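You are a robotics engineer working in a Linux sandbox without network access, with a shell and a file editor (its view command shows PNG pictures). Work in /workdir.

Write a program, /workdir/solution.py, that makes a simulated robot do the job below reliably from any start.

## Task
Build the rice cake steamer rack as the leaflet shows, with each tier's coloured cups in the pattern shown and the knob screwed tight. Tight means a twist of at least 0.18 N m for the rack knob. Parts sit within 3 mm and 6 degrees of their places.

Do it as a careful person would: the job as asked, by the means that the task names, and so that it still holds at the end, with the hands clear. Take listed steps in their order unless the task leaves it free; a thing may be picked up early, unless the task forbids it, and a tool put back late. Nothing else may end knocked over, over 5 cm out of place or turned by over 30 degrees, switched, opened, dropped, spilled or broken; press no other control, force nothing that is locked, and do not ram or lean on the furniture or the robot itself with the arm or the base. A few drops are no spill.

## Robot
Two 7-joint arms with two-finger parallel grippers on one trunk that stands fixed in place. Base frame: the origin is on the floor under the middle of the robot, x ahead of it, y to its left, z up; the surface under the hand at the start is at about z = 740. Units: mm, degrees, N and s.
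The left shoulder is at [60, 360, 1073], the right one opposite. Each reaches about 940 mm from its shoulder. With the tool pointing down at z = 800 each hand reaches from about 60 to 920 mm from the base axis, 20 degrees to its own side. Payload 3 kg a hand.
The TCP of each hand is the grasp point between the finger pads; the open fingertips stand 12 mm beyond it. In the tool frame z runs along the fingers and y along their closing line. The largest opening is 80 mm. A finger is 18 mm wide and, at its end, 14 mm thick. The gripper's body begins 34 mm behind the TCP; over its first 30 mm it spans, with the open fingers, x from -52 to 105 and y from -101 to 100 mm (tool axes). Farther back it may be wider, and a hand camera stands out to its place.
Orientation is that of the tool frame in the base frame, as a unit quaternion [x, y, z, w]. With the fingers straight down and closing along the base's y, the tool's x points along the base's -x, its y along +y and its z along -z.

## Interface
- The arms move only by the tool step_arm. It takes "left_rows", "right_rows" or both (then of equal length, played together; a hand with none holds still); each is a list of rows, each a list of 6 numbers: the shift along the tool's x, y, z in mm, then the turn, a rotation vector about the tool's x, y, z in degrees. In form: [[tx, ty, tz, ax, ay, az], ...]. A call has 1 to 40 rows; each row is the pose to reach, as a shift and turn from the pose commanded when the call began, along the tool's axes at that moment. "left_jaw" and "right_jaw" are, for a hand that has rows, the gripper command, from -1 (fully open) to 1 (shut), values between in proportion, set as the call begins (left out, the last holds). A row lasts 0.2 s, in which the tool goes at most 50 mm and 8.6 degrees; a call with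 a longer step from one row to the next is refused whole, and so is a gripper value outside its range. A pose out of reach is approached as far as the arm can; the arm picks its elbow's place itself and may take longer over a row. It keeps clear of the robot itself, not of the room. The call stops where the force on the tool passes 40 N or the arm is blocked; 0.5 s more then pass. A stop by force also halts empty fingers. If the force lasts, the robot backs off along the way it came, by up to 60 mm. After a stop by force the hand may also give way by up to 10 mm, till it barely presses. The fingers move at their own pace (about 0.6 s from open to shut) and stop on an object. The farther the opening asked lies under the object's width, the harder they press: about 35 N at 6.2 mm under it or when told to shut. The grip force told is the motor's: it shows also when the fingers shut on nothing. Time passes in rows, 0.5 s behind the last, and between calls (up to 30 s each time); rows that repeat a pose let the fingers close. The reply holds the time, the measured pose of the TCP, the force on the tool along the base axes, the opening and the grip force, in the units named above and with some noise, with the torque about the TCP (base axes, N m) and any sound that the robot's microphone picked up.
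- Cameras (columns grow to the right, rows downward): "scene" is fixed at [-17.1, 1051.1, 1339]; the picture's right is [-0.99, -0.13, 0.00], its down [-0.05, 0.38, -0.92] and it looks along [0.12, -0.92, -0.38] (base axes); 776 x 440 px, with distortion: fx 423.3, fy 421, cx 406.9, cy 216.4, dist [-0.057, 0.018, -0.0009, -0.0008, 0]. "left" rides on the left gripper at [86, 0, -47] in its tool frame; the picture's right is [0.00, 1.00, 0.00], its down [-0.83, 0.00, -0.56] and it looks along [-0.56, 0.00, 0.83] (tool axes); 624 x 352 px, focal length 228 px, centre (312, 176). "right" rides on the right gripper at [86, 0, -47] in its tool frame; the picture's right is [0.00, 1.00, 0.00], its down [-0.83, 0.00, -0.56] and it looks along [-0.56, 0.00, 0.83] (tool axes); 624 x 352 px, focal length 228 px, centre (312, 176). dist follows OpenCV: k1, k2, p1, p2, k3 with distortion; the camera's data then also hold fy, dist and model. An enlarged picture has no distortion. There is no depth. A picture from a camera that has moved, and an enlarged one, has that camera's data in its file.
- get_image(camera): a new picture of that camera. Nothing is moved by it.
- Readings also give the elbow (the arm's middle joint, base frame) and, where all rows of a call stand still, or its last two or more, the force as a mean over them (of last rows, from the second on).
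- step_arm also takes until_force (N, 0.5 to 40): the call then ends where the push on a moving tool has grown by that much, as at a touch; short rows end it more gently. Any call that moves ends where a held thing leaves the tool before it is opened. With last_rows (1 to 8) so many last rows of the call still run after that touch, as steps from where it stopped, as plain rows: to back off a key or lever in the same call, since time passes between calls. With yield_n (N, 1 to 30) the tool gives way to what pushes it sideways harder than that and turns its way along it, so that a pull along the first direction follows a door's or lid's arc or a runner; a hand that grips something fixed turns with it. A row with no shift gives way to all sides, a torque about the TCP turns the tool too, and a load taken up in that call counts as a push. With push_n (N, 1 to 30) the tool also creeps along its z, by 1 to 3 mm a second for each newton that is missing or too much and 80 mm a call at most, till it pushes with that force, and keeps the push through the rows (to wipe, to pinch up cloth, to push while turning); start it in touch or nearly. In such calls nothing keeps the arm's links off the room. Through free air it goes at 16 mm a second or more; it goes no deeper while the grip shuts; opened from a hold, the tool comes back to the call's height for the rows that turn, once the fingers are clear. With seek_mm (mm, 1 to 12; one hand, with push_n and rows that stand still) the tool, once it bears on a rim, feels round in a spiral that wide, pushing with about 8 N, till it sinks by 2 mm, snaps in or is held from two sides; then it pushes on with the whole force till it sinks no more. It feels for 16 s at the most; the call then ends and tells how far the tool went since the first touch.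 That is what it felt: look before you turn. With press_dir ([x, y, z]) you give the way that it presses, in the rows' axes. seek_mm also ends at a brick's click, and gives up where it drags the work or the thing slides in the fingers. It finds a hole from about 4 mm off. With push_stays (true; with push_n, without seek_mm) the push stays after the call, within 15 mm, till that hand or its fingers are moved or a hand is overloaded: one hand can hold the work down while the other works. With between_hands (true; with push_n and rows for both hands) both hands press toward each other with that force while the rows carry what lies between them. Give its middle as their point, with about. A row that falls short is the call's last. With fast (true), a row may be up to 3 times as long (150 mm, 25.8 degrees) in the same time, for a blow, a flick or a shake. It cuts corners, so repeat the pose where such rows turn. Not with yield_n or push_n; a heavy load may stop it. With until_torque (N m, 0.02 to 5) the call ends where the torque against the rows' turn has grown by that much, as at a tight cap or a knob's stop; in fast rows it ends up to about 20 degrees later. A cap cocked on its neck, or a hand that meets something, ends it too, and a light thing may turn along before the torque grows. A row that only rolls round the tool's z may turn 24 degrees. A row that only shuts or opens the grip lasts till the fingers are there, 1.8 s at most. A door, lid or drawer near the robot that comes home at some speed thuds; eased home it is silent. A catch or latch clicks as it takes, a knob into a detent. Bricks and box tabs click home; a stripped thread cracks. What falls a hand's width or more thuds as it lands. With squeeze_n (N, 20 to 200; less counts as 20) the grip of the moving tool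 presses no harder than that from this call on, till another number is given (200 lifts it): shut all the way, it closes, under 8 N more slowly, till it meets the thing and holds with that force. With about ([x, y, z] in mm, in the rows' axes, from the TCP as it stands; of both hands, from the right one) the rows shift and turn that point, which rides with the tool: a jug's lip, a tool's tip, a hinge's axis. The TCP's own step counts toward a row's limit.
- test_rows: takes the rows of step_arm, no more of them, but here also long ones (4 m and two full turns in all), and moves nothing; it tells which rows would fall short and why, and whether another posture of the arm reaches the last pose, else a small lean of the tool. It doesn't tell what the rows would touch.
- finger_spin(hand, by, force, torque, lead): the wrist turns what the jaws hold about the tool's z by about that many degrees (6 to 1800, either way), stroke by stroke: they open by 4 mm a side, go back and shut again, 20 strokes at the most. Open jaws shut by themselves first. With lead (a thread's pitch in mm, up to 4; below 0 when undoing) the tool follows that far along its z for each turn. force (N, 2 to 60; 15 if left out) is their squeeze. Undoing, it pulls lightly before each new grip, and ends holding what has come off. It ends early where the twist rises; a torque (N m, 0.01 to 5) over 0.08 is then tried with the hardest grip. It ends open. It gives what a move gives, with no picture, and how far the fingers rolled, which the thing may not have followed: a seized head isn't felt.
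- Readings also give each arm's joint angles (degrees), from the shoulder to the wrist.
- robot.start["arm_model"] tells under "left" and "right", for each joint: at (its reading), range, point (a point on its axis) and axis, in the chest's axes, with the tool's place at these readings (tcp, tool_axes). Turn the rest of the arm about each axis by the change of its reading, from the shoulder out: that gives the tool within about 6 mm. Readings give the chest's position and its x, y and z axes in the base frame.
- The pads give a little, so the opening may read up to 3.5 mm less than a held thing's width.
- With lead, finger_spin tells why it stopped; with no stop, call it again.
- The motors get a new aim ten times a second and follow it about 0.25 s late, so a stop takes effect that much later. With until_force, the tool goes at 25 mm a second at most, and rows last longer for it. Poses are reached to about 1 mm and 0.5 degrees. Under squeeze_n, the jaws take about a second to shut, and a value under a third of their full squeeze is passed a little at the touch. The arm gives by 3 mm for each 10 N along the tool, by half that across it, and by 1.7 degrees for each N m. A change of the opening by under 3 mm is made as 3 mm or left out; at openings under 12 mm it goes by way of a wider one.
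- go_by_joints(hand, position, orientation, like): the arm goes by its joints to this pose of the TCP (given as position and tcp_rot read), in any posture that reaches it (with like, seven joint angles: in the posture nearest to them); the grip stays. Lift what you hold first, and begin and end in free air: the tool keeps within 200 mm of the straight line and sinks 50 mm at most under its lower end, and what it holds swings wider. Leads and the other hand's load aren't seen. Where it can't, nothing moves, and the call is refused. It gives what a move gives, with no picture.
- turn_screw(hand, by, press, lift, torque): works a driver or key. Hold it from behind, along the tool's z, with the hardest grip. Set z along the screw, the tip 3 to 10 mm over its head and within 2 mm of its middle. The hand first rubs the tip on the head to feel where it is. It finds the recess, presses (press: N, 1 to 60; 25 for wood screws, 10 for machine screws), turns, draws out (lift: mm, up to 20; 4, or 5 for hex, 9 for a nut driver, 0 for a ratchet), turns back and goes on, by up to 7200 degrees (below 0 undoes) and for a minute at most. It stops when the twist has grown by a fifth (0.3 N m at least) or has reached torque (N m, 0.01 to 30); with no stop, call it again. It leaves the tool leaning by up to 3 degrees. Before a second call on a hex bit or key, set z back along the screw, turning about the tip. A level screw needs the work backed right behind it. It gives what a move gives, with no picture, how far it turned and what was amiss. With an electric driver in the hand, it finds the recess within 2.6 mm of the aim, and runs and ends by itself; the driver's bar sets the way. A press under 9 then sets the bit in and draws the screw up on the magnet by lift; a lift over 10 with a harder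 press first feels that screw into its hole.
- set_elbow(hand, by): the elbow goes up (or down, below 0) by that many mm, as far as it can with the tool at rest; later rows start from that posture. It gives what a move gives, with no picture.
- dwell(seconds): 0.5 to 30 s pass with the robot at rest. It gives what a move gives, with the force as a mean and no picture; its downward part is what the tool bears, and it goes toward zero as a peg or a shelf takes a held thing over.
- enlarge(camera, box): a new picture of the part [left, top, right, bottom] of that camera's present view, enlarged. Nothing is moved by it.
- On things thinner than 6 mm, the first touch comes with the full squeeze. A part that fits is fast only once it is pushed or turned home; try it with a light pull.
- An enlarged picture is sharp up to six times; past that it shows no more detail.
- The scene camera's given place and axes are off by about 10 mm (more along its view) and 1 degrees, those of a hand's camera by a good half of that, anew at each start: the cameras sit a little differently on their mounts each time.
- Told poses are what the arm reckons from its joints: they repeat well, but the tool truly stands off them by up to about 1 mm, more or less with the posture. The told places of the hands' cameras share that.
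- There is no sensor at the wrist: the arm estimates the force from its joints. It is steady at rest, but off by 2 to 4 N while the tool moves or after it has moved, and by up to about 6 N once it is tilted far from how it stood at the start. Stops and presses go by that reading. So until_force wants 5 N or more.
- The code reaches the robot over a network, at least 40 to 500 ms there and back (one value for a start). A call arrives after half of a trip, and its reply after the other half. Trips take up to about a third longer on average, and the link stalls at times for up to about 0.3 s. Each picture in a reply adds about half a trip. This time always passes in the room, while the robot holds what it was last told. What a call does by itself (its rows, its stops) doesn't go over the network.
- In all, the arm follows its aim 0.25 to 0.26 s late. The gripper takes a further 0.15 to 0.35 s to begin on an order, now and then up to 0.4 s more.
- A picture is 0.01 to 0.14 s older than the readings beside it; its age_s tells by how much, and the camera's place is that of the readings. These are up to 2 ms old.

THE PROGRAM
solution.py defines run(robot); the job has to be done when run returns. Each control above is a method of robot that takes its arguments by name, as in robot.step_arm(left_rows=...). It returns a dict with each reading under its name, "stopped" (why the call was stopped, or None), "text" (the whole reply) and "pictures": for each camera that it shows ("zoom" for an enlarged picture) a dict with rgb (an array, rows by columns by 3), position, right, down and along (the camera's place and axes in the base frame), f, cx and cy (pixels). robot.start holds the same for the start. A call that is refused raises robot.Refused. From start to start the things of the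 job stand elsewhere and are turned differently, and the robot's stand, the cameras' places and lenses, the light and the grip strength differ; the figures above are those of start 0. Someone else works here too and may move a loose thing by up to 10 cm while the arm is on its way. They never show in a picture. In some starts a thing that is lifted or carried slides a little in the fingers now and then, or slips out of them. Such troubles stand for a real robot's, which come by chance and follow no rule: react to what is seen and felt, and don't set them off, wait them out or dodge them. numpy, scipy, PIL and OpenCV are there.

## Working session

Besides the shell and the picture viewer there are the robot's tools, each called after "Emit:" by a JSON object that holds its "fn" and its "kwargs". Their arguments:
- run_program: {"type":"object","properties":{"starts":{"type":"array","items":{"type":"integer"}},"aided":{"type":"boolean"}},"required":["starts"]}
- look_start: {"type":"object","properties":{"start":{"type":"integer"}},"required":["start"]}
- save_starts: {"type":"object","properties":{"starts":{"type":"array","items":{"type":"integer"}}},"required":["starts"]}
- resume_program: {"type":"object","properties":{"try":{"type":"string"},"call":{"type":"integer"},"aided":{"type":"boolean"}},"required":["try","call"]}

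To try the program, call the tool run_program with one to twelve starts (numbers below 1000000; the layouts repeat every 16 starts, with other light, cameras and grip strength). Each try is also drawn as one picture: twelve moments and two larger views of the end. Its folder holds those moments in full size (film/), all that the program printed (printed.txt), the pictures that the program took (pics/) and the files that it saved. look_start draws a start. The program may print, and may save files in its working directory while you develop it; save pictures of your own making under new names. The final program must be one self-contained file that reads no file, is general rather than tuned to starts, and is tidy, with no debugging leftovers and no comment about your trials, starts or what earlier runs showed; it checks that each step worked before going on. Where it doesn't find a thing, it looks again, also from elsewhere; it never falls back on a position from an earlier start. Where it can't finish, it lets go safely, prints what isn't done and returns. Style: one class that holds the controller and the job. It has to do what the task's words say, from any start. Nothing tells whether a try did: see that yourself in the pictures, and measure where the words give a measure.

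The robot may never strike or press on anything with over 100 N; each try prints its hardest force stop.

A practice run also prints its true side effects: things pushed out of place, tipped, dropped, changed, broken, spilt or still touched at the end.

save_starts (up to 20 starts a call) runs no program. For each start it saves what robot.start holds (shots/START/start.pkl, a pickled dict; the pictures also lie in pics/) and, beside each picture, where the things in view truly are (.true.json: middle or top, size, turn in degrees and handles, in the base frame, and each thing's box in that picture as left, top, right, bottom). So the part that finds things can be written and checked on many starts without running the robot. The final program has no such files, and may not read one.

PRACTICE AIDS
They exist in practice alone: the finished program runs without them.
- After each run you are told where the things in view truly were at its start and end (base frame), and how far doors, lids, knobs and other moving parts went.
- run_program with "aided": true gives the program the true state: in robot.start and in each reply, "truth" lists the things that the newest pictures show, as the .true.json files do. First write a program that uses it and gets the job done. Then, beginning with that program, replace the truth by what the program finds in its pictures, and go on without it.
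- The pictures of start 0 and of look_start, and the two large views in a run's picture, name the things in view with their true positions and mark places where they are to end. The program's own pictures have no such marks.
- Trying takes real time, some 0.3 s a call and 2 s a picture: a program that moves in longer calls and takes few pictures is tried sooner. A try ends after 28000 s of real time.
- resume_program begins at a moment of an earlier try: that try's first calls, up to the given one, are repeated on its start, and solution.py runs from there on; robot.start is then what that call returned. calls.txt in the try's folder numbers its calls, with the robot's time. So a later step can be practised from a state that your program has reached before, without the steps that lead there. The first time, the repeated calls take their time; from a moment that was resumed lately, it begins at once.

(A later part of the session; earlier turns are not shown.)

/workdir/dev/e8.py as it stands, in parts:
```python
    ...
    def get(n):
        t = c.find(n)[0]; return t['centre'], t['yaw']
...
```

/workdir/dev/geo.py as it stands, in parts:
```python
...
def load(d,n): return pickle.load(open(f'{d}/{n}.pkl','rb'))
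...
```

View /workdir/start0/pics/000_scene.png

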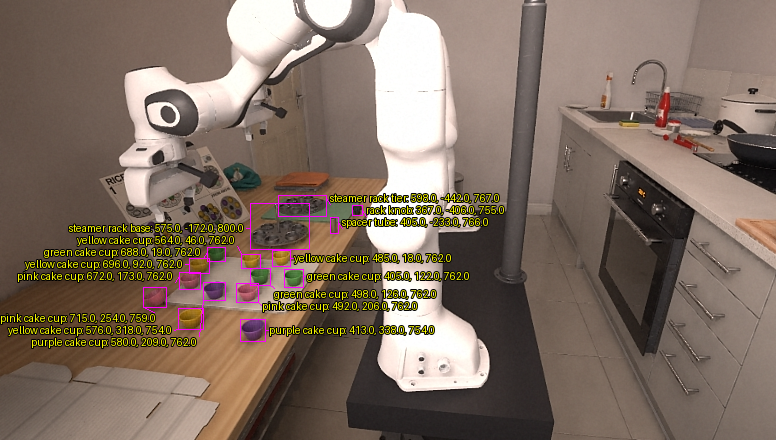

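```bash
cd /workdir && cat dev/e4.py dev/e5.py dev/e7.py dev/e8.py; cat tmp/data.py tmp/t14.py tmp/t12.py; ls runs/006_start5 runs/005_start17; ls shots/5
```

```text
def run(robot):
    c = C(robot); c.quiet = True
    PARK = {'left': [400, 560, 1060], 'right': [400, -560, 1060]}
    known = {}
    def upd():
        for n in ('base', 'tier', 'knob', 'spacer'):
            f = c.find(n)
            if f: known[n] = f[0]
    c.move('right', PARK['right'], DOWN)
    cups = {}
    for h, sg in (('left', 1), ('right', -1)):
        for i, (x, y) in enumerate([(380, 410), (630, 390), (600, 120), (390, 120)]):
            R = ry(19) @ DOWN
            c.move(h, np.array([x, sg * y, 1130]) - R @ [86, 0, -47], R, hold=1)
            c.pic(h, name=f'sur_{h}{i}'); upd()
            for t in c.find('cup'): cups[tuple(t['centre'])] = t
            if h == 'right' or i > 1:
                for n in ('spacer', 'knob'):
                    if n in known:
                        u, v = c.px(h, known[n]['centre'])
                        if 120 < u < 504 and 30 < v < 240: c.zoom(h, 5, f'z{n}_{h}{i}', (u, v))
        for i, (rel, el, d) in enumerate([(0, 68, 320), (70, 66, 260), (0, 42, 270), (-70, 66, 260)]):
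            B = np.array(known['base']['centre']) - [0, 0, 45]
            c.look(h, B, d, c.az(h, B) + rel, el); c.zoom(h, 1.8, f'cal_{h}{i}'); upd()
        if h == 'left':
            cs = list(cups.values()); cs.sort(key=lambda t: -t['tilt'])
            for i, t in enumerate(cs[:2] + cs[-2:]):
                X = np.array(t['centre']); a = c.az(h, X); rho = np.linalg.norm((X - SH[h])[:2])
                R = rz(a) @ ry(30 if rho < 330 else -15 if rho > 760 else 0) @ DOWN
                p = X + [0, 0, 12] - 70 * R[:, 2]
                c.move(h, [p[0], p[1], 920], R); c.move(h, p, R, hold=1); c.zoom(h, 2.5, f'cup{i}', c.px(h, X)); c.move(h, [p[0], p[1], 920], R)
        else:
            for n in ('tier', 'knob', 'spacer'):
                if n not in known: print('unseen', n); continue
                X = np.array(known[n]['centre']); a = c.az(h, X); rho = np.linalg.norm((X - SH[h])[:2])
                R = rz(a) @ ry(30 if rho < 360 else 0) @ DOWN
                p = X + [0, 0, 15] - 100 * R[:, 2]
                c.move(h, [p[0], p[1], 930], R); c.move(h, p, R, hold=1); c.zoom(h, 1.4 if n == 'tier' else 3, f'near_{n}', c.px(h, X)); upd(); c.move(h, [p[0], p[1], 930], R)
        if h == 'left': c.move(h, PARK[h], DOWN)
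    print(c.last['left_joint angles'], c.last['right_joint angles'])
def run(robot):
    c = C(robot)
    def show(r): print('   ', [l for l in r['text'].split('\n') if not l.startswith(('left_', 'chest', 'left joints', 'head', 'right_el', 'right_tcp'))])
    def get(n): return c.find(n)[0]
    def fine(h, p, R):
        c.move(h, p, R, hold=1)
        for i in range(3):
            if np.linalg.norm(c.pose(h)[0] - p) < 0.3: break
            c.move(h, p, R, hold=1)
    c.move('right', [450, -300, 1000], DOWN)
    c.move('left', [450, 250, 1000], DOWN); c.pic('left')
    B = np.array(get('base')['centre']); yaw = get('base')['yaw']
    cups = [t for t in c.find('cup') if t['tilt'] == 0 and 400 < t['centre'][0] < 700]
    for t, k in zip(cups, (3, 5, 4)):
        X = np.array(t['centre']) + [0, 0, 14]; R = ry(-8) @ DOWN
        G = X + [0, 0, -2]
        c.move('left', G + [0, 0, 140], R, jaw=-0.6); fine('left', G + [0, 0, 30], R)
        c.move('left', G, R, until_force=8, hold=1)
        c.zoom('left', 2, f'pre{k}', (312, 260))
        r = c.move('left', G, R, jaw=1, squeeze_n=20); print(r['left_gripper_force'])
        c.move('left', G + [0, 0, 140], R); c.zoom('left', 2, f'held{k}', (312, 260)); print([q for q in c.find('cup') if q['centre'][2] > 800])
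        a = yaw + 60 * k; P = B + [64 * np.cos(np.radians(a)), 64 * np.sin(np.radians(a)), 755 + 26 - 800]
        R = rz(a - 180) @ R
        c.move('left', P + [0, 0, 135], R); fine('left', P + [0, 0, 35], R); c.pic('left', name=f'hov{k}'); c.zoom('left', 1.6, f'hovz{k}', (312, 240))
        c.move('left', P + [0, 0, -3], R, until_force=5, hold=1)
        c.move('left', c.pose('left')[0], R, jaw=-0.35, hold=1)
        c.move('left', P + [0, 0, 135], R); c.pic('left', name=f'after{k}'); print(P, [q for q in c.find('cup') if np.linalg.norm(np.array(q['centre']) - B) < 100], get('base'))
    c.move('left', [400, 560, 1060], DOWN)
    h = 'right'; c.pic(h)
    for n, dz, end in (('spacer', 26 - 6, 830), ('tier', 19 - 8, 836), ('knob', 15 - 4, 884)):
        c.move(h, [450, -200, 1000], DOWN); c.pic(h)
        t = get(n); G = np.array(t['centre']) + [0, 0, dz]; R = rz(20) @ DOWN
        c.move(h, [G[0], G[1], 950], R, jaw=-0.3); fine(h, G + [0, 0, 30], R); c.move(h, G, R, until_force=8, hold=1); fine(h, G, R)
        c.zoom(h, 1.5, f'pre{n}', (312, 260))
        r = c.move(h, G, R, jaw=1, squeeze_n=200); print(r['right_gripper_force'])
        c.move(h, [G[0], G[1], 950], R, hold=3); c.zoom(h, 1.5, f'held{n}', (312, 260)); c.pic(h, name=f'heldw{n}'); print(get(n))
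        B = np.array(get('base')['centre'])
        if n == 'tier': R = rz((get('base')['yaw'] - t['yaw'] + 30) % 60 - 30) @ R
        low = G[2] - t['foot_top_z'][0]
        P = np.array([B[0], B[1], 860 + low + 5])
        c.move(h, [P[0], P[1], 950], R); fine(h, P, R); c.pic(h, name=f'hov{n}'); c.zoom(h, 2.5, f'hovz{n}', (312, 240)); print(get(n), get('base'))
        if n != 'knob':
            r = c.move(h, P - [0, 0, 15], R, until_force=6, hold=2)
            if r['stopped']:
                r = c.note(robot.step_arm(right_rows=[[0] * 6] * 3, push_n=8, seek_mm=4)); show(r)
            r = c.move(h, np.r_[c.pose(h)[0][:2], end], R, until_force=8, hold=2)
            c.pic(h); print(get(n), get('base'))
            c.move(h, c.pose(h)[0], R, jaw=-0.2, hold=2)
            c.move(h, [P[0], P[1], 950], R); c.pic(h, name=f'after{n}'); print(get(n), get('base'))
        else:
            r = c.move(h, P - [0, 0, 15], R, until_force=6, hold=2); c.pic(h); print(get(n), get('base'))
            for i in range(4):
                r = c.note(robot.finger_spin(hand=h, by=1800, force=20, torque=0.25, lead=1.25)); show(r); print({k: v for k, v in r.items() if not k.startswith(('left_', 'right_', 'chest', 'text', 'truth'))})
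                c.pic(h, name=f'spin{i}'); print(get(n), get('base'), get('tier'))
                if r['stopped']: break
            c.move(h, [P[0], P[1], 980], R, jaw=-1)
def run(robot):
    c = C(robot); h = 'right'; c.quiet = True
    def get(n):
        t = c.find(n)[0]; return t['centre'], t['yaw']
    def st(tag, **kw):
        r = c.note(robot.step_arm(**kw))
        print(tag, r['time_s'], r['right_position'], 'yaw %.1f' % split(h, *c.pose(h))[6], 'F', r['right_ft_force'], 'M', r['right_moment'], r['right_finger_gap'], r['right_gripper_force'], np.round(r['right_joint angles']).astype(int)[[0, 2, 6]], (r['stopped'] or '')[:70])
        return r
    def roll(a, per=22.5): 
        n = int(np.ceil(abs(a) / per)); return [[0, 0, 0, 0, 0, a * (i + 1) / n] for i in range(n)]
    def state():
        c.pic(h); print('     knob', get('knob'), 'base', get('base'), 'tier', get('tier')[1])
    Z = [[0] * 6]
    c.move(h, [450, -200, 1000], DOWN); c.pic(h)
    G = np.array(get('knob')[0]) + [0, 0, 11]; R = rz(60) @ DOWN
    c.move(h, [G[0], G[1], 950], R, jaw=-0.3); c.move(h, G + [0, 0, 90], R); r = c.move(h, G, R, until_force=8, hold=1)
    if r['stopped']: return
    c.move(h, G, R, jaw=1, squeeze_n=200, hold=3)
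    c.move(h, [G[0], G[1], 950], R); c.pic(h)
    B = get('base')[0]
    P = np.array([B[0], B[1], 860 + 26 + 5]); R = rz(205) @ DOWN
    c.move(h, [P[0], P[1], 950], R); c.move(h, P, R, hold=2); c.move(h, (P + c.pose(h)[0]) / 2, R, hold=1)
    r = c.move(h, P - [0, 0, 15], R, until_force=5, hold=2); state()
    for i in range(11):
        st('press', right_rows=Z * 3, push_n=20)
        r = st('turn', right_rows=roll(260), push_n=20, until_torque=0.3)
        if i in (0, 5, 6, 7) or r['stopped']: state()
        if r['stopped']: break
        c.move(h, c.pose(h)[0] + [0, 0, 1], None, jaw=-0.2)
        st('back', right_rows=roll(-260))
        st('shut', right_rows=Z, right_jaw=1)
    st('rest', right_rows=Z * 4)
    for push in (10, 20, 30):
        st('slip%d' % push, right_rows=roll(12, 3) + roll(12, 3)[-1:] * 2, push_n=push); state()
    st('undo', right_rows=roll(-3, 1), push_n=30); st('undo', right_rows=roll(-3, 1), push_n=30); st('undo', right_rows=roll(-3, 1), push_n=30); st('undo', right_rows=roll(-10, 3), push_n=30); state()
    st('undo', right_rows=roll(-30, 5), push_n=30); state()
    for i in range(8): st('redo', right_rows=roll(8, 2), push_n=30)
    state()
def run(robot):
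    c = C(robot); h = 'right'; c.quiet = True
    def get(n):
        t = c.find(n)[0]; return t['centre'], t['yaw']
    def st(tag, **kw):
        r = c.note(robot.step_arm(**kw))
        print(tag, r['time_s'], r['right_position'], 'yaw %.1f' % split(h, *c.pose(h))[6], 'F', r['right_ft_force'], 'Mz', r['right_moment'][2], r['right_finger_gap'], (r['stopped'] or '')[:70], [l for l in r['text'].split('\n') if 'sound' in l or 'hear' in l] or '')
        return r
    def roll(a, per=22.5, z=0): 
        n = int(np.ceil(abs(a) / per)); return [[0, 0, z, 0, 0, a * (i + 1) / n] for i in range(n)]
    def state():
        c.pic(h); print('     knob', get('knob'), 'base', get('base'), 'tier', get('tier')[1])
    Z = [[0] * 6]
    c.move(h, [450, -200, 1000], DOWN); c.pic(h)
    G = np.array(get('knob')[0]) + [0, 0, 11]; R = rz(60) @ DOWN
    c.move(h, [G[0], G[1], 950], R, jaw=-0.3); c.move(h, G + [0, 0, 90], R); r = c.move(h, G, R, until_force=8, hold=1)
    if r['stopped']: return
    c.move(h, G, R, jaw=1, squeeze_n=200, hold=3)
    c.move(h, [G[0], G[1], 950], R); c.pic(h)
    B = get('base')[0]
    P = np.array([B[0], B[1], 860 + 26 + 5]); R = rz(190) @ DOWN
    c.move(h, [P[0], P[1], 950], R); c.move(h, P, R, hold=2); c.move(h, (P + c.pose(h)[0]) / 2, R, hold=1)
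    r = c.move(h, P - [0, 0, 15], R, until_force=5, hold=2); state()
    z = c.pose(h)[0][2]; xy = c.pose(h)[0][:2]
    def regrip(z):
        st('open', right_rows=[[0, 0, -1, 0, 0, 0]] * 2, right_jaw=-0.2)
        c.move(h, np.r_[xy, z], R, turn=8.5, hold=1) if False else None
        p0, R0 = c.pose(h); d = R0.T @ (np.r_[xy, z] - p0); a = 190 - split(h, p0, R0)[6]
        st('back', right_rows=roll(-a) + [[*map(float, d), 0, 0, -a]] * 2)
        st('shut', right_rows=Z, right_jaw=1)
    for i in range(12):
        rows = [[0, 0, 5, 0, 0, 0], [0, 0, 10, 0, 0, 0]]
        st('press', right_rows=rows)
        r = st('turn', right_rows=roll(250, 22.5 if i < 7 else 12), until_torque=0.35); z -= 250 / 360 * 1.25
        if i > 6 or r['stopped']: state()
        if r['stopped']: break
        st('relax', right_rows=[[0, 0, -9, 0, 0, 0]])
        regrip(z)
    st('rest', right_rows=Z * 3)
    st('press', right_rows=[[0, 0, 5, 0, 0, 0], [0, 0, 11, 0, 0, 0], [0, 0, 11, 0, 0, 0]])
    r = st('conf', right_rows=roll(15, 2), until_torque=0.35); state()
    st('rest', right_rows=Z * 3)
    st('press', right_rows=[[0, 0, 5, 0, 0, 0], [0, 0, 15, 0, 0, 0], [0, 0, 15, 0, 0, 0]])
    for i in range(8):
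        st('t2', right_rows=roll(2, 1) + roll(2, 1)[-1:] * 2)
        if i % 2: state()
    for i in range(14):
        st('u2', right_rows=roll(-2, 1) + roll(-2, 1)[-1:] * 2)
        if i % 2: state()
import sys,time,glob; sys.path.insert(0,'dev')
from v1 import *
mounts=pickle.load(open('tmp/mounts.pkl','rb'))
def fix29():
    S=[]
    for i in (0,1,2,3):
        p,last,tr=pickle.load(open(f'runs/005_start29/cal_left{i}.pkl','rb')); v=make_view(p,'left',last)
        B=[t for t in tr if 'base' in t['name']][0]
        if B['centre'][0]>600: S+=find_plates(v,np.r_[B['centre'][:2],755],np.eye(3),40,(10,1))
    return calibrate(S)[0]
if abs(mounts[29,'left'][0])>30:
    mounts[29,'left']=fix29(); pickle.dump(mounts,open('tmp/mounts.pkl','wb'))
STARTS=(17,18,22,23,25,28,29,30)
def get(s,n,h=None):
    h=h or ('left' if 'left' in n or n.startswith('cup') else 'right')
    p,last,tr=pickle.load(open(f'runs/005_start{s}/{n}.pkl','rb')); v=make_view(p,h,last); aim(v,mounts[s,h]); v.truth=tr
    return v
def survey(s): return [get(s,f'sur_{h}{i}') for h in ('left','right') for i in range(4)]
def truth(views):
    out={}
    for v in views:
        for t in v.truth:
            if 'yaw' in t: out[t['name'],tuple(np.round(np.array(t['centre'][:2])/1))if 'cup' in t['name'] else 0]=t
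    return list(out.values())
from data import *
np.set_printoptions(precision=1,suppress=True,linewidth=220)
import glob,os
for d in ('runs/005_start29','runs/004_start0'):
    seq=[]
    for f in sorted(glob.glob(d+'/*.pkl'),key=lambda f:pickle.load(open(f,'rb'))[1]['time_s']):
        p,last,tr=pickle.load(open(f,'rb')); b=[t for t in (tr or []) if 'rack base' in t['name']]
        if b and (not seq or seq[-1][0]!=b[0]['centre']): seq.append((b[0]['centre'],b[0]['yaw'],os.path.basename(f),last['time_s'],last['left_position'],last['right_position'],prev if seq else None))
        prev=(os.path.basename(f),last['left_position'],last['right_position'])
    print(seq)
a = np.radians(np.arange(0, 360, 30)); ring = np.c_[np.cos(a), np.sin(a), 0 * a]
for s in STARTS:
    out={'base':[],'tier':[]}
    for v in survey(s):
        aim(v,np.zeros(6)); T=truth([v])
        for pl in find_plates(v,np.r_[v.eye[:2],753],np.eye(3),380,(8,4),3):
            if pl.count<15: continue
            t=min([t for t in T if 'rack base' in t['name'] or 'tier' in t['name']],key=lambda t:np.linalg.norm(pl.p[:2]-t['centre'][:2]))
            def level(r,h): return sample(v.grey, project(v, pl.p + (ring * r + h * UP) @ pl.R.T))
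            out[t['name'][-4:]].append(np.percentile(level(8,35),20)-np.percentile(level(1.5,35),70))
    print(s,{k:np.array(x) for k,x in out.items()})
from data import *
np.set_printoptions(precision=1,suppress=True,linewidth=220)
for s in STARTS:
    V=survey(s); T=truth(V); t0=time.time()
    L=find_leaflet(V); tl=[t for t in T if 'leaflet' in t['name']]
    print(s,'leaflet',L.p,round(heading(L.R[:,0]),1),round(L.slope,2),round(L.half),L.n,[(np.array(t['centre'])-98*rz(t['yaw']+90)[:,0],t['yaw']+90) for t in tl],end=' ')
    skip=[(np.array(t['centre']),95 if 'base' in t['name'] or 'tier' in t['name'] else 30) for t in T if 'spacer' not in t['name'] and 'board' not in t['name']]
    def clear(P):
        q=(P-L.p)@L.R; ok=~((q[:,0]>-5)&(abs(q[:,1])<L.half))&(P[:,0]>200)&(P[:,0]<960)
        for c,r in skip: ok&=np.linalg.norm(P[:,:2]-c[:2],axis=1)>r
        return ok
    F=find_sp2(V,clear); t=[t for t in T if 'spacer' in t['name']][0]
    print('\n   ',t['tilt'],[(str(f.p-t['centre']),int(tilt(f.axis)),round(f.quality,2),round(f.score,2)) for f in F[:3]],'%.0fs'%(time.time()-t0))
runs/005_start17:
cal_left0.pkl
cal_left1.pkl
cal_left2.pkl
cal_left3.pkl
cal_right0.pkl
cal_right1.pkl
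cal_right2.pkl
cal_right3.pkl
calls.txt
cup0.pkl
cup1.pkl
cup2.pkl
cup3.pkl
film
film.png
near_knob.pkl
near_spacer.pkl
near_tier.pkl
pics
printed.txt
solution.py
sur_left0.pkl
sur_left1.pkl
sur_left2.pkl
sur_left3.pkl
sur_right0.pkl
sur_right1.pkl
sur_right2.pkl
sur_right3.pkl
zknob_right0.pkl
zknob_right3.pkl
zspacer_right0.pkl
zspacer_right3.pkl

runs/006_start5:
after3.pkl
after4.pkl
after5.pkl
afterspacer.pkl
aftertier.pkl
calls.txt
film
film.png
held3.pkl
held4.pkl
held5.pkl
heldknob.pkl
heldspacer.pkl
heldtier.pkl
heldwknob.pkl
heldwspacer.pkl
heldwtier.pkl
hov3.pkl
hov4.pkl
hov5.pkl
hovknob.pkl
hovspacer.pkl
hovtier.pkl
hovz3.pkl
hovz4.pkl
hovz5.pkl
hovzknob.pkl
hovzspacer.pkl
hovztier.pkl
pics
pre3.pkl
pre4.pkl
pre5.pkl
preknob.pkl
prespacer.pkl
pretier.pkl
printed.txt
solution.py
spin0.pkl
pics
start.pkl
```

```bash
cd /workdir && cat tmp/gp.py && python tmp/gp.py tmp/m.png 3 runs/006_start5 pre4 held4 hov4 after4 hovspacer afterspacer heldwtier hovtier aftertier heldwknob hovknob spin0; python - <<'E'
import pickle
p,last,tr=pickle.load(open('/workdir/runs/006_start5/aftertier.pkl','rb'))
print(last.keys()); print(last['text']); 
for t in tr: print(t)
print({k:v for k,v in p.items() if k!='rgb'})
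E
```

```text
import sys,cv2,numpy as np,pickle
out=sys.argv[1]; cols=int(sys.argv[2]); d=sys.argv[3]
ims=[]
for f in sys.argv[4:]:
    p=pickle.load(open(f'{d}/{f}.pkl','rb'))[0]
    im=p['rgb'][::-1,::-1,::-1].copy()
    cv2.putText(im,f,(3,14),0,0.45,(0,0,255),1)
    ims.append(im)
while len(ims)%cols: ims.append(np.zeros_like(ims[0]))
cv2.imwrite(out,np.vstack([np.hstack(ims[i:i+cols]) for i in range(0,len(ims),cols)]))
dict_keys(['stopped', 'text', 'time_s', 'left_position', 'left_tcp_rot', 'left_ft_force', 'left_moment', 'left_finger_gap', 'left_gripper_force', 'left_joint angles', 'left_elbow', 'right_position', 'right_tcp_rot', 'right_ft_force', 'right_moment', 'right_finger_gap', 'right_gripper_force', 'right_joint angles', 'right_elbow', "right joints allow a turn about the tool's z of", 'chest position', 'chest axes', 'truth'])
time_s: 139.5
left_position: [399.6, 558.5, 1063.6]
left_tcp_rot: [-0.001, 1.0, 0.003, -0.001]
left_ft_force: [-0.6, -0.4, 1.1]
left_moment: [0.03, -0.29, 0.02]
left_finger_gap: 54.0
left_gripper_force: 0.1
left_joint angles: [-50.8, -28.3, 19.3, 146.7, 10.1, 60.5, -38.5]
left_elbow: [30.0, 279.9, 1387.8]
right_position: [578.3, 28.7, 949.6]
right_tcp_rot: [-0.369, 0.929, 0.001, 0.003]
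right_ft_force: [-0.3, 1.5, -1.2]
right_moment: [-0.08, 0.0, 0.0]
right_finger_gap: 47.7
right_gripper_force: 0.1
right_joint angles: [32.1, 24.3, 5.2, 103.7, -2.7, 51.7, -4.7]
right_elbow: [229.9, -244.9, 1327.0]
right joints allow a turn about the tool's z of: [130.0, -230.0]
chest position: [0.2, 0.1, 1073.1]
chest axes: [[1.0, 0.0, -0.0002], [0.0, 1.0, -0.0001], [0.0002, 0.0001, 1.0]]
{'name': 'steamer rack base', 'centre': [579.0, 29.0, 800.0], 'size': [190.0, 190.0, 120.0], 'yaw': -89.0, 'tilt': 0, 'foot_top_z': [740.0, 860.0]}
{'name': 'pink cake cup', 'centre': [484.0, 409.0, 758.0], 'size': [49.0, 47.0, 28.0], 'yaw': -89.0, 'tilt': 19, 'foot_top_z': [737.0, 780.0]}
{'name': 'green cake cup', 'centre': [577.0, 93.0, 770.0], 'size': [49.0, 47.0, 28.0], 'yaw': -168.0, 'tilt': 0, 'foot_top_z': [756.0, 784.0]}
{'name': 'pink cake cup', 'centre': [702.0, 466.0, 754.0], 'size': [49.0, 47.0, 28.0], 'yaw': -131.0, 'tilt': 0, 'foot_top_z': [740.0, 768.0]}
{'name': 'green cake cup', 'centre': [524.0, -5.0, 770.0], 'size': [49.0, 47.0, 28.0], 'yaw': -151.0, 'tilt': 0, 'foot_top_z': [756.0, 784.0]}
{'name': 'pink cake cup', 'centre': [522.0, 61.0, 770.0], 'size': [49.0, 47.0, 28.0], 'yaw': -178.0, 'tilt': 0, 'foot_top_z': [756.0, 784.0]}
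{'name': 'green cake cup', 'centre': [672.0, 293.0, 762.0], 'size': [49.0, 47.0, 28.0], 'yaw': 69.0, 'tilt': 0, 'foot_top_z': [748.0, 776.0]}
{'name': 'yellow cake cup', 'centre': [353.0, 211.0, 758.0], 'size': [49.0, 47.0, 28.0], 'yaw': 13.0, 'tilt': 19, 'foot_top_z': [736.0, 781.0]}
{'name': 'yellow cake cup', 'centre': [403.0, 465.0, 754.0], 'size': [49.0, 47.0, 28.0], 'yaw': 129.0, 'tilt': 0, 'foot_top_z': [740.0, 768.0]}
{'name': 'purple cake cup', 'centre': [653.0, 366.0, 762.0], 'size': [49.0, 47.0, 28.0], 'yaw': 179.0, 'tilt': 0, 'foot_top_z': [748.0, 776.0]}
{'name': 'yellow cake cup', 'centre': [598.0, 475.0, 754.0], 'size': [49.0, 47.0, 28.0], 'yaw': -108.0, 'tilt': 0, 'foot_top_z': [740.0, 768.0]}
{'name': 'yellow cake cup', 'centre': [416.0, 308.0, 762.0], 'size': [49.0, 47.0, 28.0], 'yaw': 11.0, 'tilt': 0, 'foot_top_z': [748.0, 776.0]}
{'name': 'purple cake cup', 'centre': [572.0, 355.0, 762.0], 'size': [49.0, 47.0, 28.0], 'yaw': -90.0, 'tilt': 0, 'foot_top_z': [748.0, 776.0]}
{'name': 'spacer tube', 'centre': [579.0, 29.0, 782.0], 'size': [22.0, 21.0, 52.0], 'yaw': 87.0, 'tilt': 0, 'foot_top_z': [756.0, 808.0]}
{'name': 'steamer rack tier', 'centre': [579.0, 29.0, 827.0], 'size': [190.0, 190.0, 38.0], 'yaw': 31.0, 'tilt': 0, 'foot_top_z': [808.0, 846.0]}
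{'name': 'rack knob', 'centre': [566.0, -116.0, 755.0], 'size': [36.0, 36.0, 30.0], 'yaw': 55.0, 'tilt': 0, 'foot_top_z': [740.0, 770.0]}
{'position': array([515.4, -31. , 996.8]), 'right': array([-0.6853,  0.7282, -0.0022]), 'down': array([0.5991, 0.5655, 0.5669]), 'along': array([ 0.4141,  0.3872, -0.8238]), 'f': 228.4, 'cx': 312.0, 'cy': 176.0, 'age_s': 0.129}
```

View /workdir/tmp/m.png

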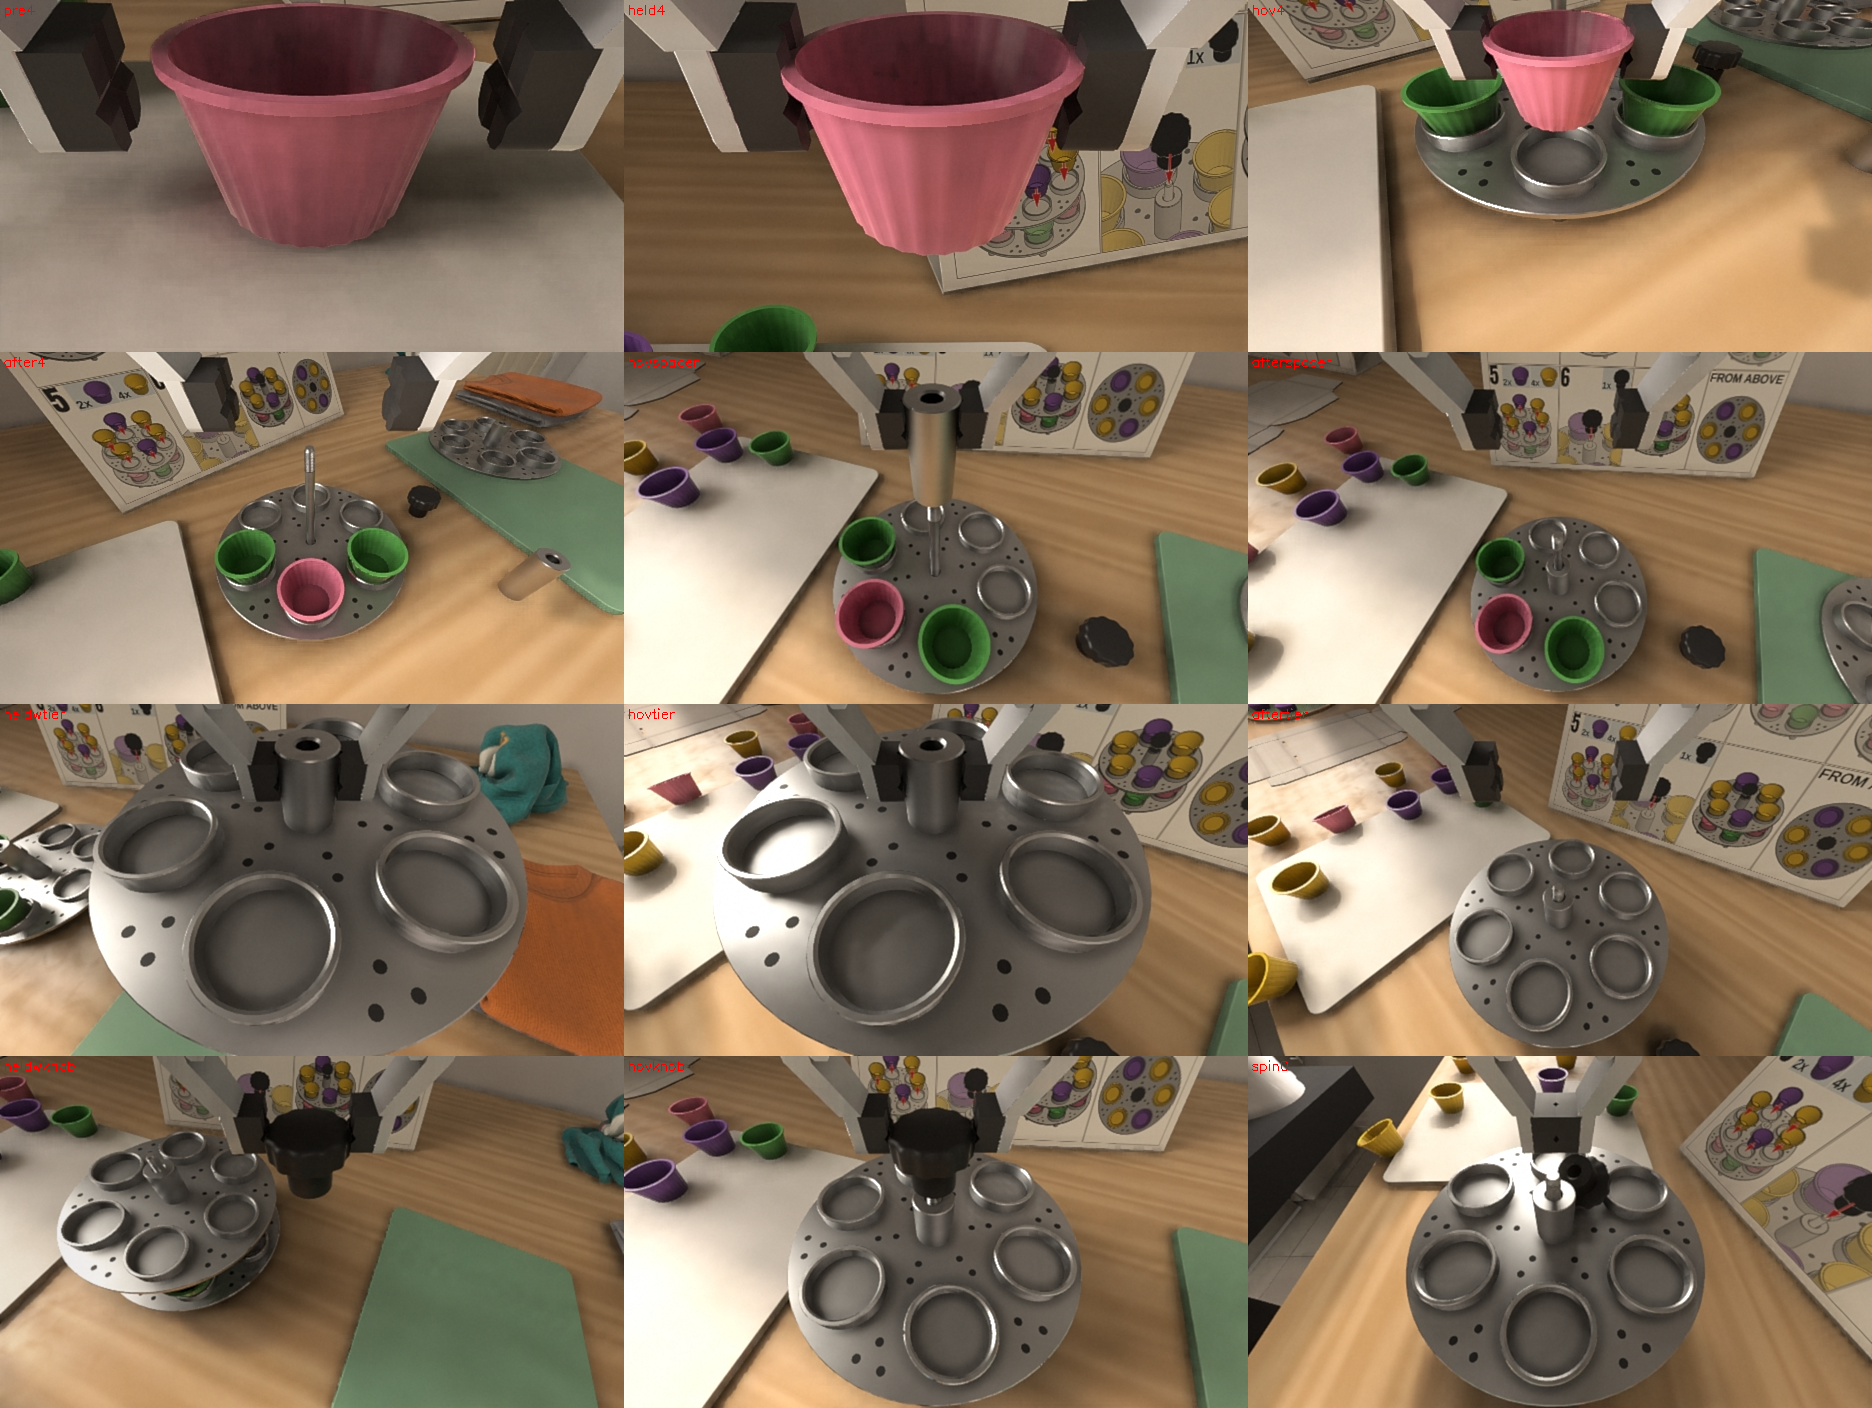

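```bash
cd /workdir && tail -52 runs/011_start5/printed.txt | cut -c1-230; ls runs/011_start5/pics | head; head -5 runs/011_start5/calls.txt | cut -c1-200; python - <<'E'
import pickle,glob,json,numpy as np
from scipy.spatial.transform import Rotation as R
for f in sorted(glob.glob('/workdir/runs/005_start18/*.pkl'))[:14]:
    p,last,tr=pickle.load(open(f,'rb')); h='left' if 'left' in f or 'cup' in f else 'right'
    Q=R.from_quat(last[h+'_tcp_rot']).as_matrix()
    print(f[-14:],np.round(Q.T@(p['position']-last[h+'_position']),2),np.round(Q.T@p['along'],4))
zs=set()
for f in glob.glob('/workdir/shots/*/pics/*scene*.true.json'):
    d=json.load(open(f)); d=d if isinstance(d,list) else d.get('things',d)
    for t in d:
        if 'rack base' in t['name']: zs.add((t['centre'][2],t['yaw']))
print(sorted(zs))
E
```

```text
open 239.8 [579.2, 28.4, 873.2] yaw -59.8 F [1.5, 1.3, -0.3] Mz -0.06 48.1  
back 243.2 [579.4, 29.3, 872.2] yaw 190.1 F [1.8, 0.3, -0.1] Mz 0.08 48.1  
shut 245.0 [579.6, 29.3, 872.4] yaw 190.0 F [2.0, 0.0, 0.1] Mz 0.07 34.0  
press 246.0 [579.6, 29.3, 872.4] yaw 190.0 F [-4.9, -5.5, 19.3] Mz 0.06 34.0  
turn 250.8 [580.1, 30.1, 871.6] yaw -59.7 F [-7.3, -1.1, 19.3] Mz 0.05 34.0  
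     knob ([580.0, 30.0, 862.0], -18.0) base ([580.0, 30.0, 800.0], -90.0) tier 30.0
relax 251.9 [580.1, 30.0, 871.6] yaw -59.9 F [-1.7, 3.8, 0.8] Mz 0.03 34.0  
open 252.9 [580.1, 29.4, 872.7] yaw -59.9 F [0.0, 2.0, -0.3] Mz -0.01 48.1  
back 256.5 [579.3, 29.1, 871.5] yaw 190.0 F [-0.3, 1.5, 0.1] Mz -0.04 48.1  
shut 258.2 [579.3, 29.3, 871.6] yaw 190.0 F [0.0, 1.5, -0.1] Mz -0.07 34.0  
press 259.2 [579.3, 29.3, 871.6] yaw 190.0 F [-7.1, -4.3, 18.9] Mz -0.05 34.0  
turn 264.5 [580.9, 29.0, 871.0] yaw 3.8 F [0.4, 1.9, 0.5] Mz 0.17 34.0 stopped in row 17 (right hand): the torque grew by the amount asked; t 
     knob ([580.0, 29.0, 861.0], 156.0) base ([580.0, 29.0, 800.0], -85.0) tier 34.0
rest 265.9 [580.9, 29.3, 871.0] yaw 3.7 F [1.7, 1.5, -0.2] Mz 0.1 34.0  
press 267.1 [581.9, 29.8, 870.8] yaw 3.7 F [-5.8, -3.2, 21.7] Mz 0.09 34.0  
conf 268.1 [581.9, 29.9, 870.6] yaw 3.1 F [-0.9, 0.9, -0.2] Mz -0.01 34.0 stopped in row 2 (right hand): the torque grew by the amount asked; th 
     knob ([580.0, 30.0, 861.0], 156.0) base ([580.0, 30.0, 800.0], -85.0) tier 35.0
rest 269.5 [581.9, 29.8, 870.6] yaw 3.1 F [0.1, 1.1, -0.4] Mz 0.04 34.0  
press 270.7 [582.2, 30.3, 870.5] yaw 3.1 F [-10.0, -5.9, 29.0] Mz 0.14 34.0  
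t2 272.2 [583.0, 30.6, 870.1] yaw 1.9 F [-7.7, -4.1, 28.3] Mz 0.45 34.0  
t2 273.6 [583.4, 30.5, 869.3] yaw -0.3 F [-7.5, -3.7, 26.7] Mz 0.51 34.0  
     knob ([581.0, 31.0, 861.0], 155.0) base ([581.0, 31.0, 800.0], -85.0) tier 35.0
t2 275.2 [583.6, 30.5, 868.9] yaw -2.1 F [-8.0, -3.7, 27.5] Mz 0.54 34.0  
t2 276.6 [583.8, 30.5, 868.6] yaw -4.0 F [-4.4, -2.2, 24.5] Mz 0.55 34.0  
     knob ([582.0, 31.0, 861.0], 155.0) base ([582.0, 31.0, 800.0], -85.0) tier 35.0
t2 278.2 [584.0, 30.4, 868.2] yaw -6.0 F [-4.0, -2.7, 24.1] Mz 0.53 34.0  
t2 279.7 [584.1, 30.3, 867.6] yaw -8.4 F [-2.2, -4.6, 21.7] Mz 0.47 34.0  
     knob ([582.0, 31.0, 861.0], 154.0) base ([582.0, 31.0, 800.0], -85.0) tier 35.0
t2 281.3 [584.3, 30.2, 867.2] yaw -10.3 F [-2.4, -4.9, 22.4] Mz 0.44 34.0  
t2 282.7 [584.8, 30.2, 866.8] yaw -12.3 F [-2.8, -4.8, 21.8] Mz 0.54 34.0  
     knob ([582.0, 31.0, 861.0], 153.0) base ([582.0, 31.0, 800.0], -85.0) tier 34.0
u2 284.3 [584.8, 30.3, 866.7] yaw -11.5 F [-3.5, -4.4, 21.5] Mz -0.26 34.0  
u2 285.7 [584.8, 30.4, 866.7] yaw -9.8 F [-2.5, -4.1, 20.1] Mz -0.08 34.0  
     knob ([582.0, 31.0, 861.0], 156.0) base ([582.0, 31.0, 800.0], -85.0) tier 35.0
u2 287.4 [584.8, 30.5, 866.6] yaw -7.3 F [-2.9, -2.9, 20.4] Mz -0.03 34.0  
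u2 288.8 [584.8, 30.6, 866.6] yaw -5.3 F [-3.4, -3.0, 21.5] Mz -0.03 34.0  
     knob ([582.0, 31.0, 861.0], 160.0) base ([582.0, 31.0, 800.0], -85.0) tier 35.0
u2 290.4 [584.8, 30.7, 866.5] yaw -3.6 F [-1.3, -3.3, 19.9] Mz 0.0 34.0  
u2 291.8 [584.6, 30.9, 866.7] yaw -1.4 F [1.1, -1.7, 19.4] Mz 0.05 34.0  
     knob ([582.0, 31.0, 861.0], 164.0) base ([582.0, 31.0, 800.0], -85.0) tier 35.0
u2 293.4 [584.6, 31.0, 866.7] yaw 0.7 F [1.2, -1.3, 19.7] Mz 0.03 34.0  
u2 294.8 [584.6, 31.1, 866.7] yaw 2.7 F [0.0, 0.2, 19.5] Mz -0.08 34.0  
     knob ([582.0, 31.0, 861.0], 168.0) base ([582.0, 31.0, 800.0], -85.0) tier 35.0
u2 296.4 [584.6, 31.2, 866.7] yaw 5.0 F [0.7, 0.5, 19.1] Mz -0.05 34.0  
u2 297.9 [584.6, 31.3, 866.7] yaw 6.8 F [0.9, -0.6, 19.1] Mz -0.05 34.0  
     knob ([582.0, 31.0, 861.0], 172.0) base ([582.0, 31.0, 800.0], -85.0) tier 35.0
u2 299.5 [584.5, 31.4, 866.7] yaw 8.8 F [1.1, 0.0, 18.8] Mz -0.05 34.0  
u2 300.9 [584.5, 31.3, 866.5] yaw 10.6 F [-0.1, -0.1, 18.9] Mz 0.01 34.0  
     knob ([582.0, 31.0, 861.0], 176.0) base ([582.0, 31.0, 800.0], -85.0) tier 35.0
u2 302.5 [584.5, 31.4, 866.4] yaw 13.1 F [-0.9, -0.4, 18.0] Mz -0.01 34.0  
u2 303.9 [584.5, 31.5, 866.4] yaw 14.9 F [0.1, 0.3, 18.8] Mz -0.01 34.0  
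     knob ([582.0, 31.0, 861.0], -180.0) base ([582.0, 31.0, 800.0], -85.0) tier 35.0
149_right.json
149_right.png
151_right.json
151_right.png
158_right.json
158_right.png
164_right.json
164_right.png
217_right.json
217_right.png
1 2.2 s step_arm
2 3.8 s step_arm
3 4.0 s get_image
4 5.2 s step_arm
5 6.7 s step_arm
/cal_left0.pkl [ 85.78  -0.14 -48.57] [-5.611e-01 -4.000e-04  8.277e-01]
/cal_left1.pkl [ 86.33  -0.14 -48.12] [-5.603e-01 -3.000e-04  8.283e-01]
/cal_left2.pkl [ 85.58  -0.41 -47.95] [-5.609e-01  6.000e-04  8.278e-01]
/cal_left3.pkl [ 85.72  -0.23 -48.07] [-5.641e-01 -8.000e-04  8.258e-01]
cal_right0.pkl [ 85.93   0.51 -47.08] [-0.5611  0.0018  0.8277]
cal_right1.pkl [ 85.48   0.39 -47.07] [-5.633e-01  8.000e-04  8.263e-01]
cal_right2.pkl [ 86.16   0.35 -46.96] [-0.5604  0.002   0.8282]
cal_right3.pkl [ 8.620e+01  3.000e-02 -4.671e+01] [-5.617e-01 -4.000e-04  8.274e-01]
art18/cup0.pkl [ 85.75  -0.25 -48.25] [-5.608e-01 -5.000e-04  8.279e-01]
art18/cup1.pkl [ 85.66  -0.53 -48.16] [-5.601e-01 -8.000e-04  8.284e-01]
art18/cup2.pkl [ 85.72  -0.42 -48.08] [-0.5614  0.0009  0.8275]
art18/cup3.pkl [ 86.04  -0.21 -47.97] [-5.602e-01  2.000e-04  8.283e-01]
/near_knob.pkl [ 86.27   0.53 -46.8 ] [-5.631e-01  4.000e-04  8.264e-01]
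ear_spacer.pkl [ 86.49   0.23 -47.02] [-0.5606  0.0014  0.8282]
[(800.0, -102.0), (800.0, -101.0), (800.0, -97.0), (800.0, -95.0), (800.0, -92.0), (800.0, -91.0), (800.0, -90.0), (800.0, -89.0), (800.0, -87.0), (800.0, -86.0), (800.0, -83.0), (800.0, -82.0), (800.0, -81.0)]
```

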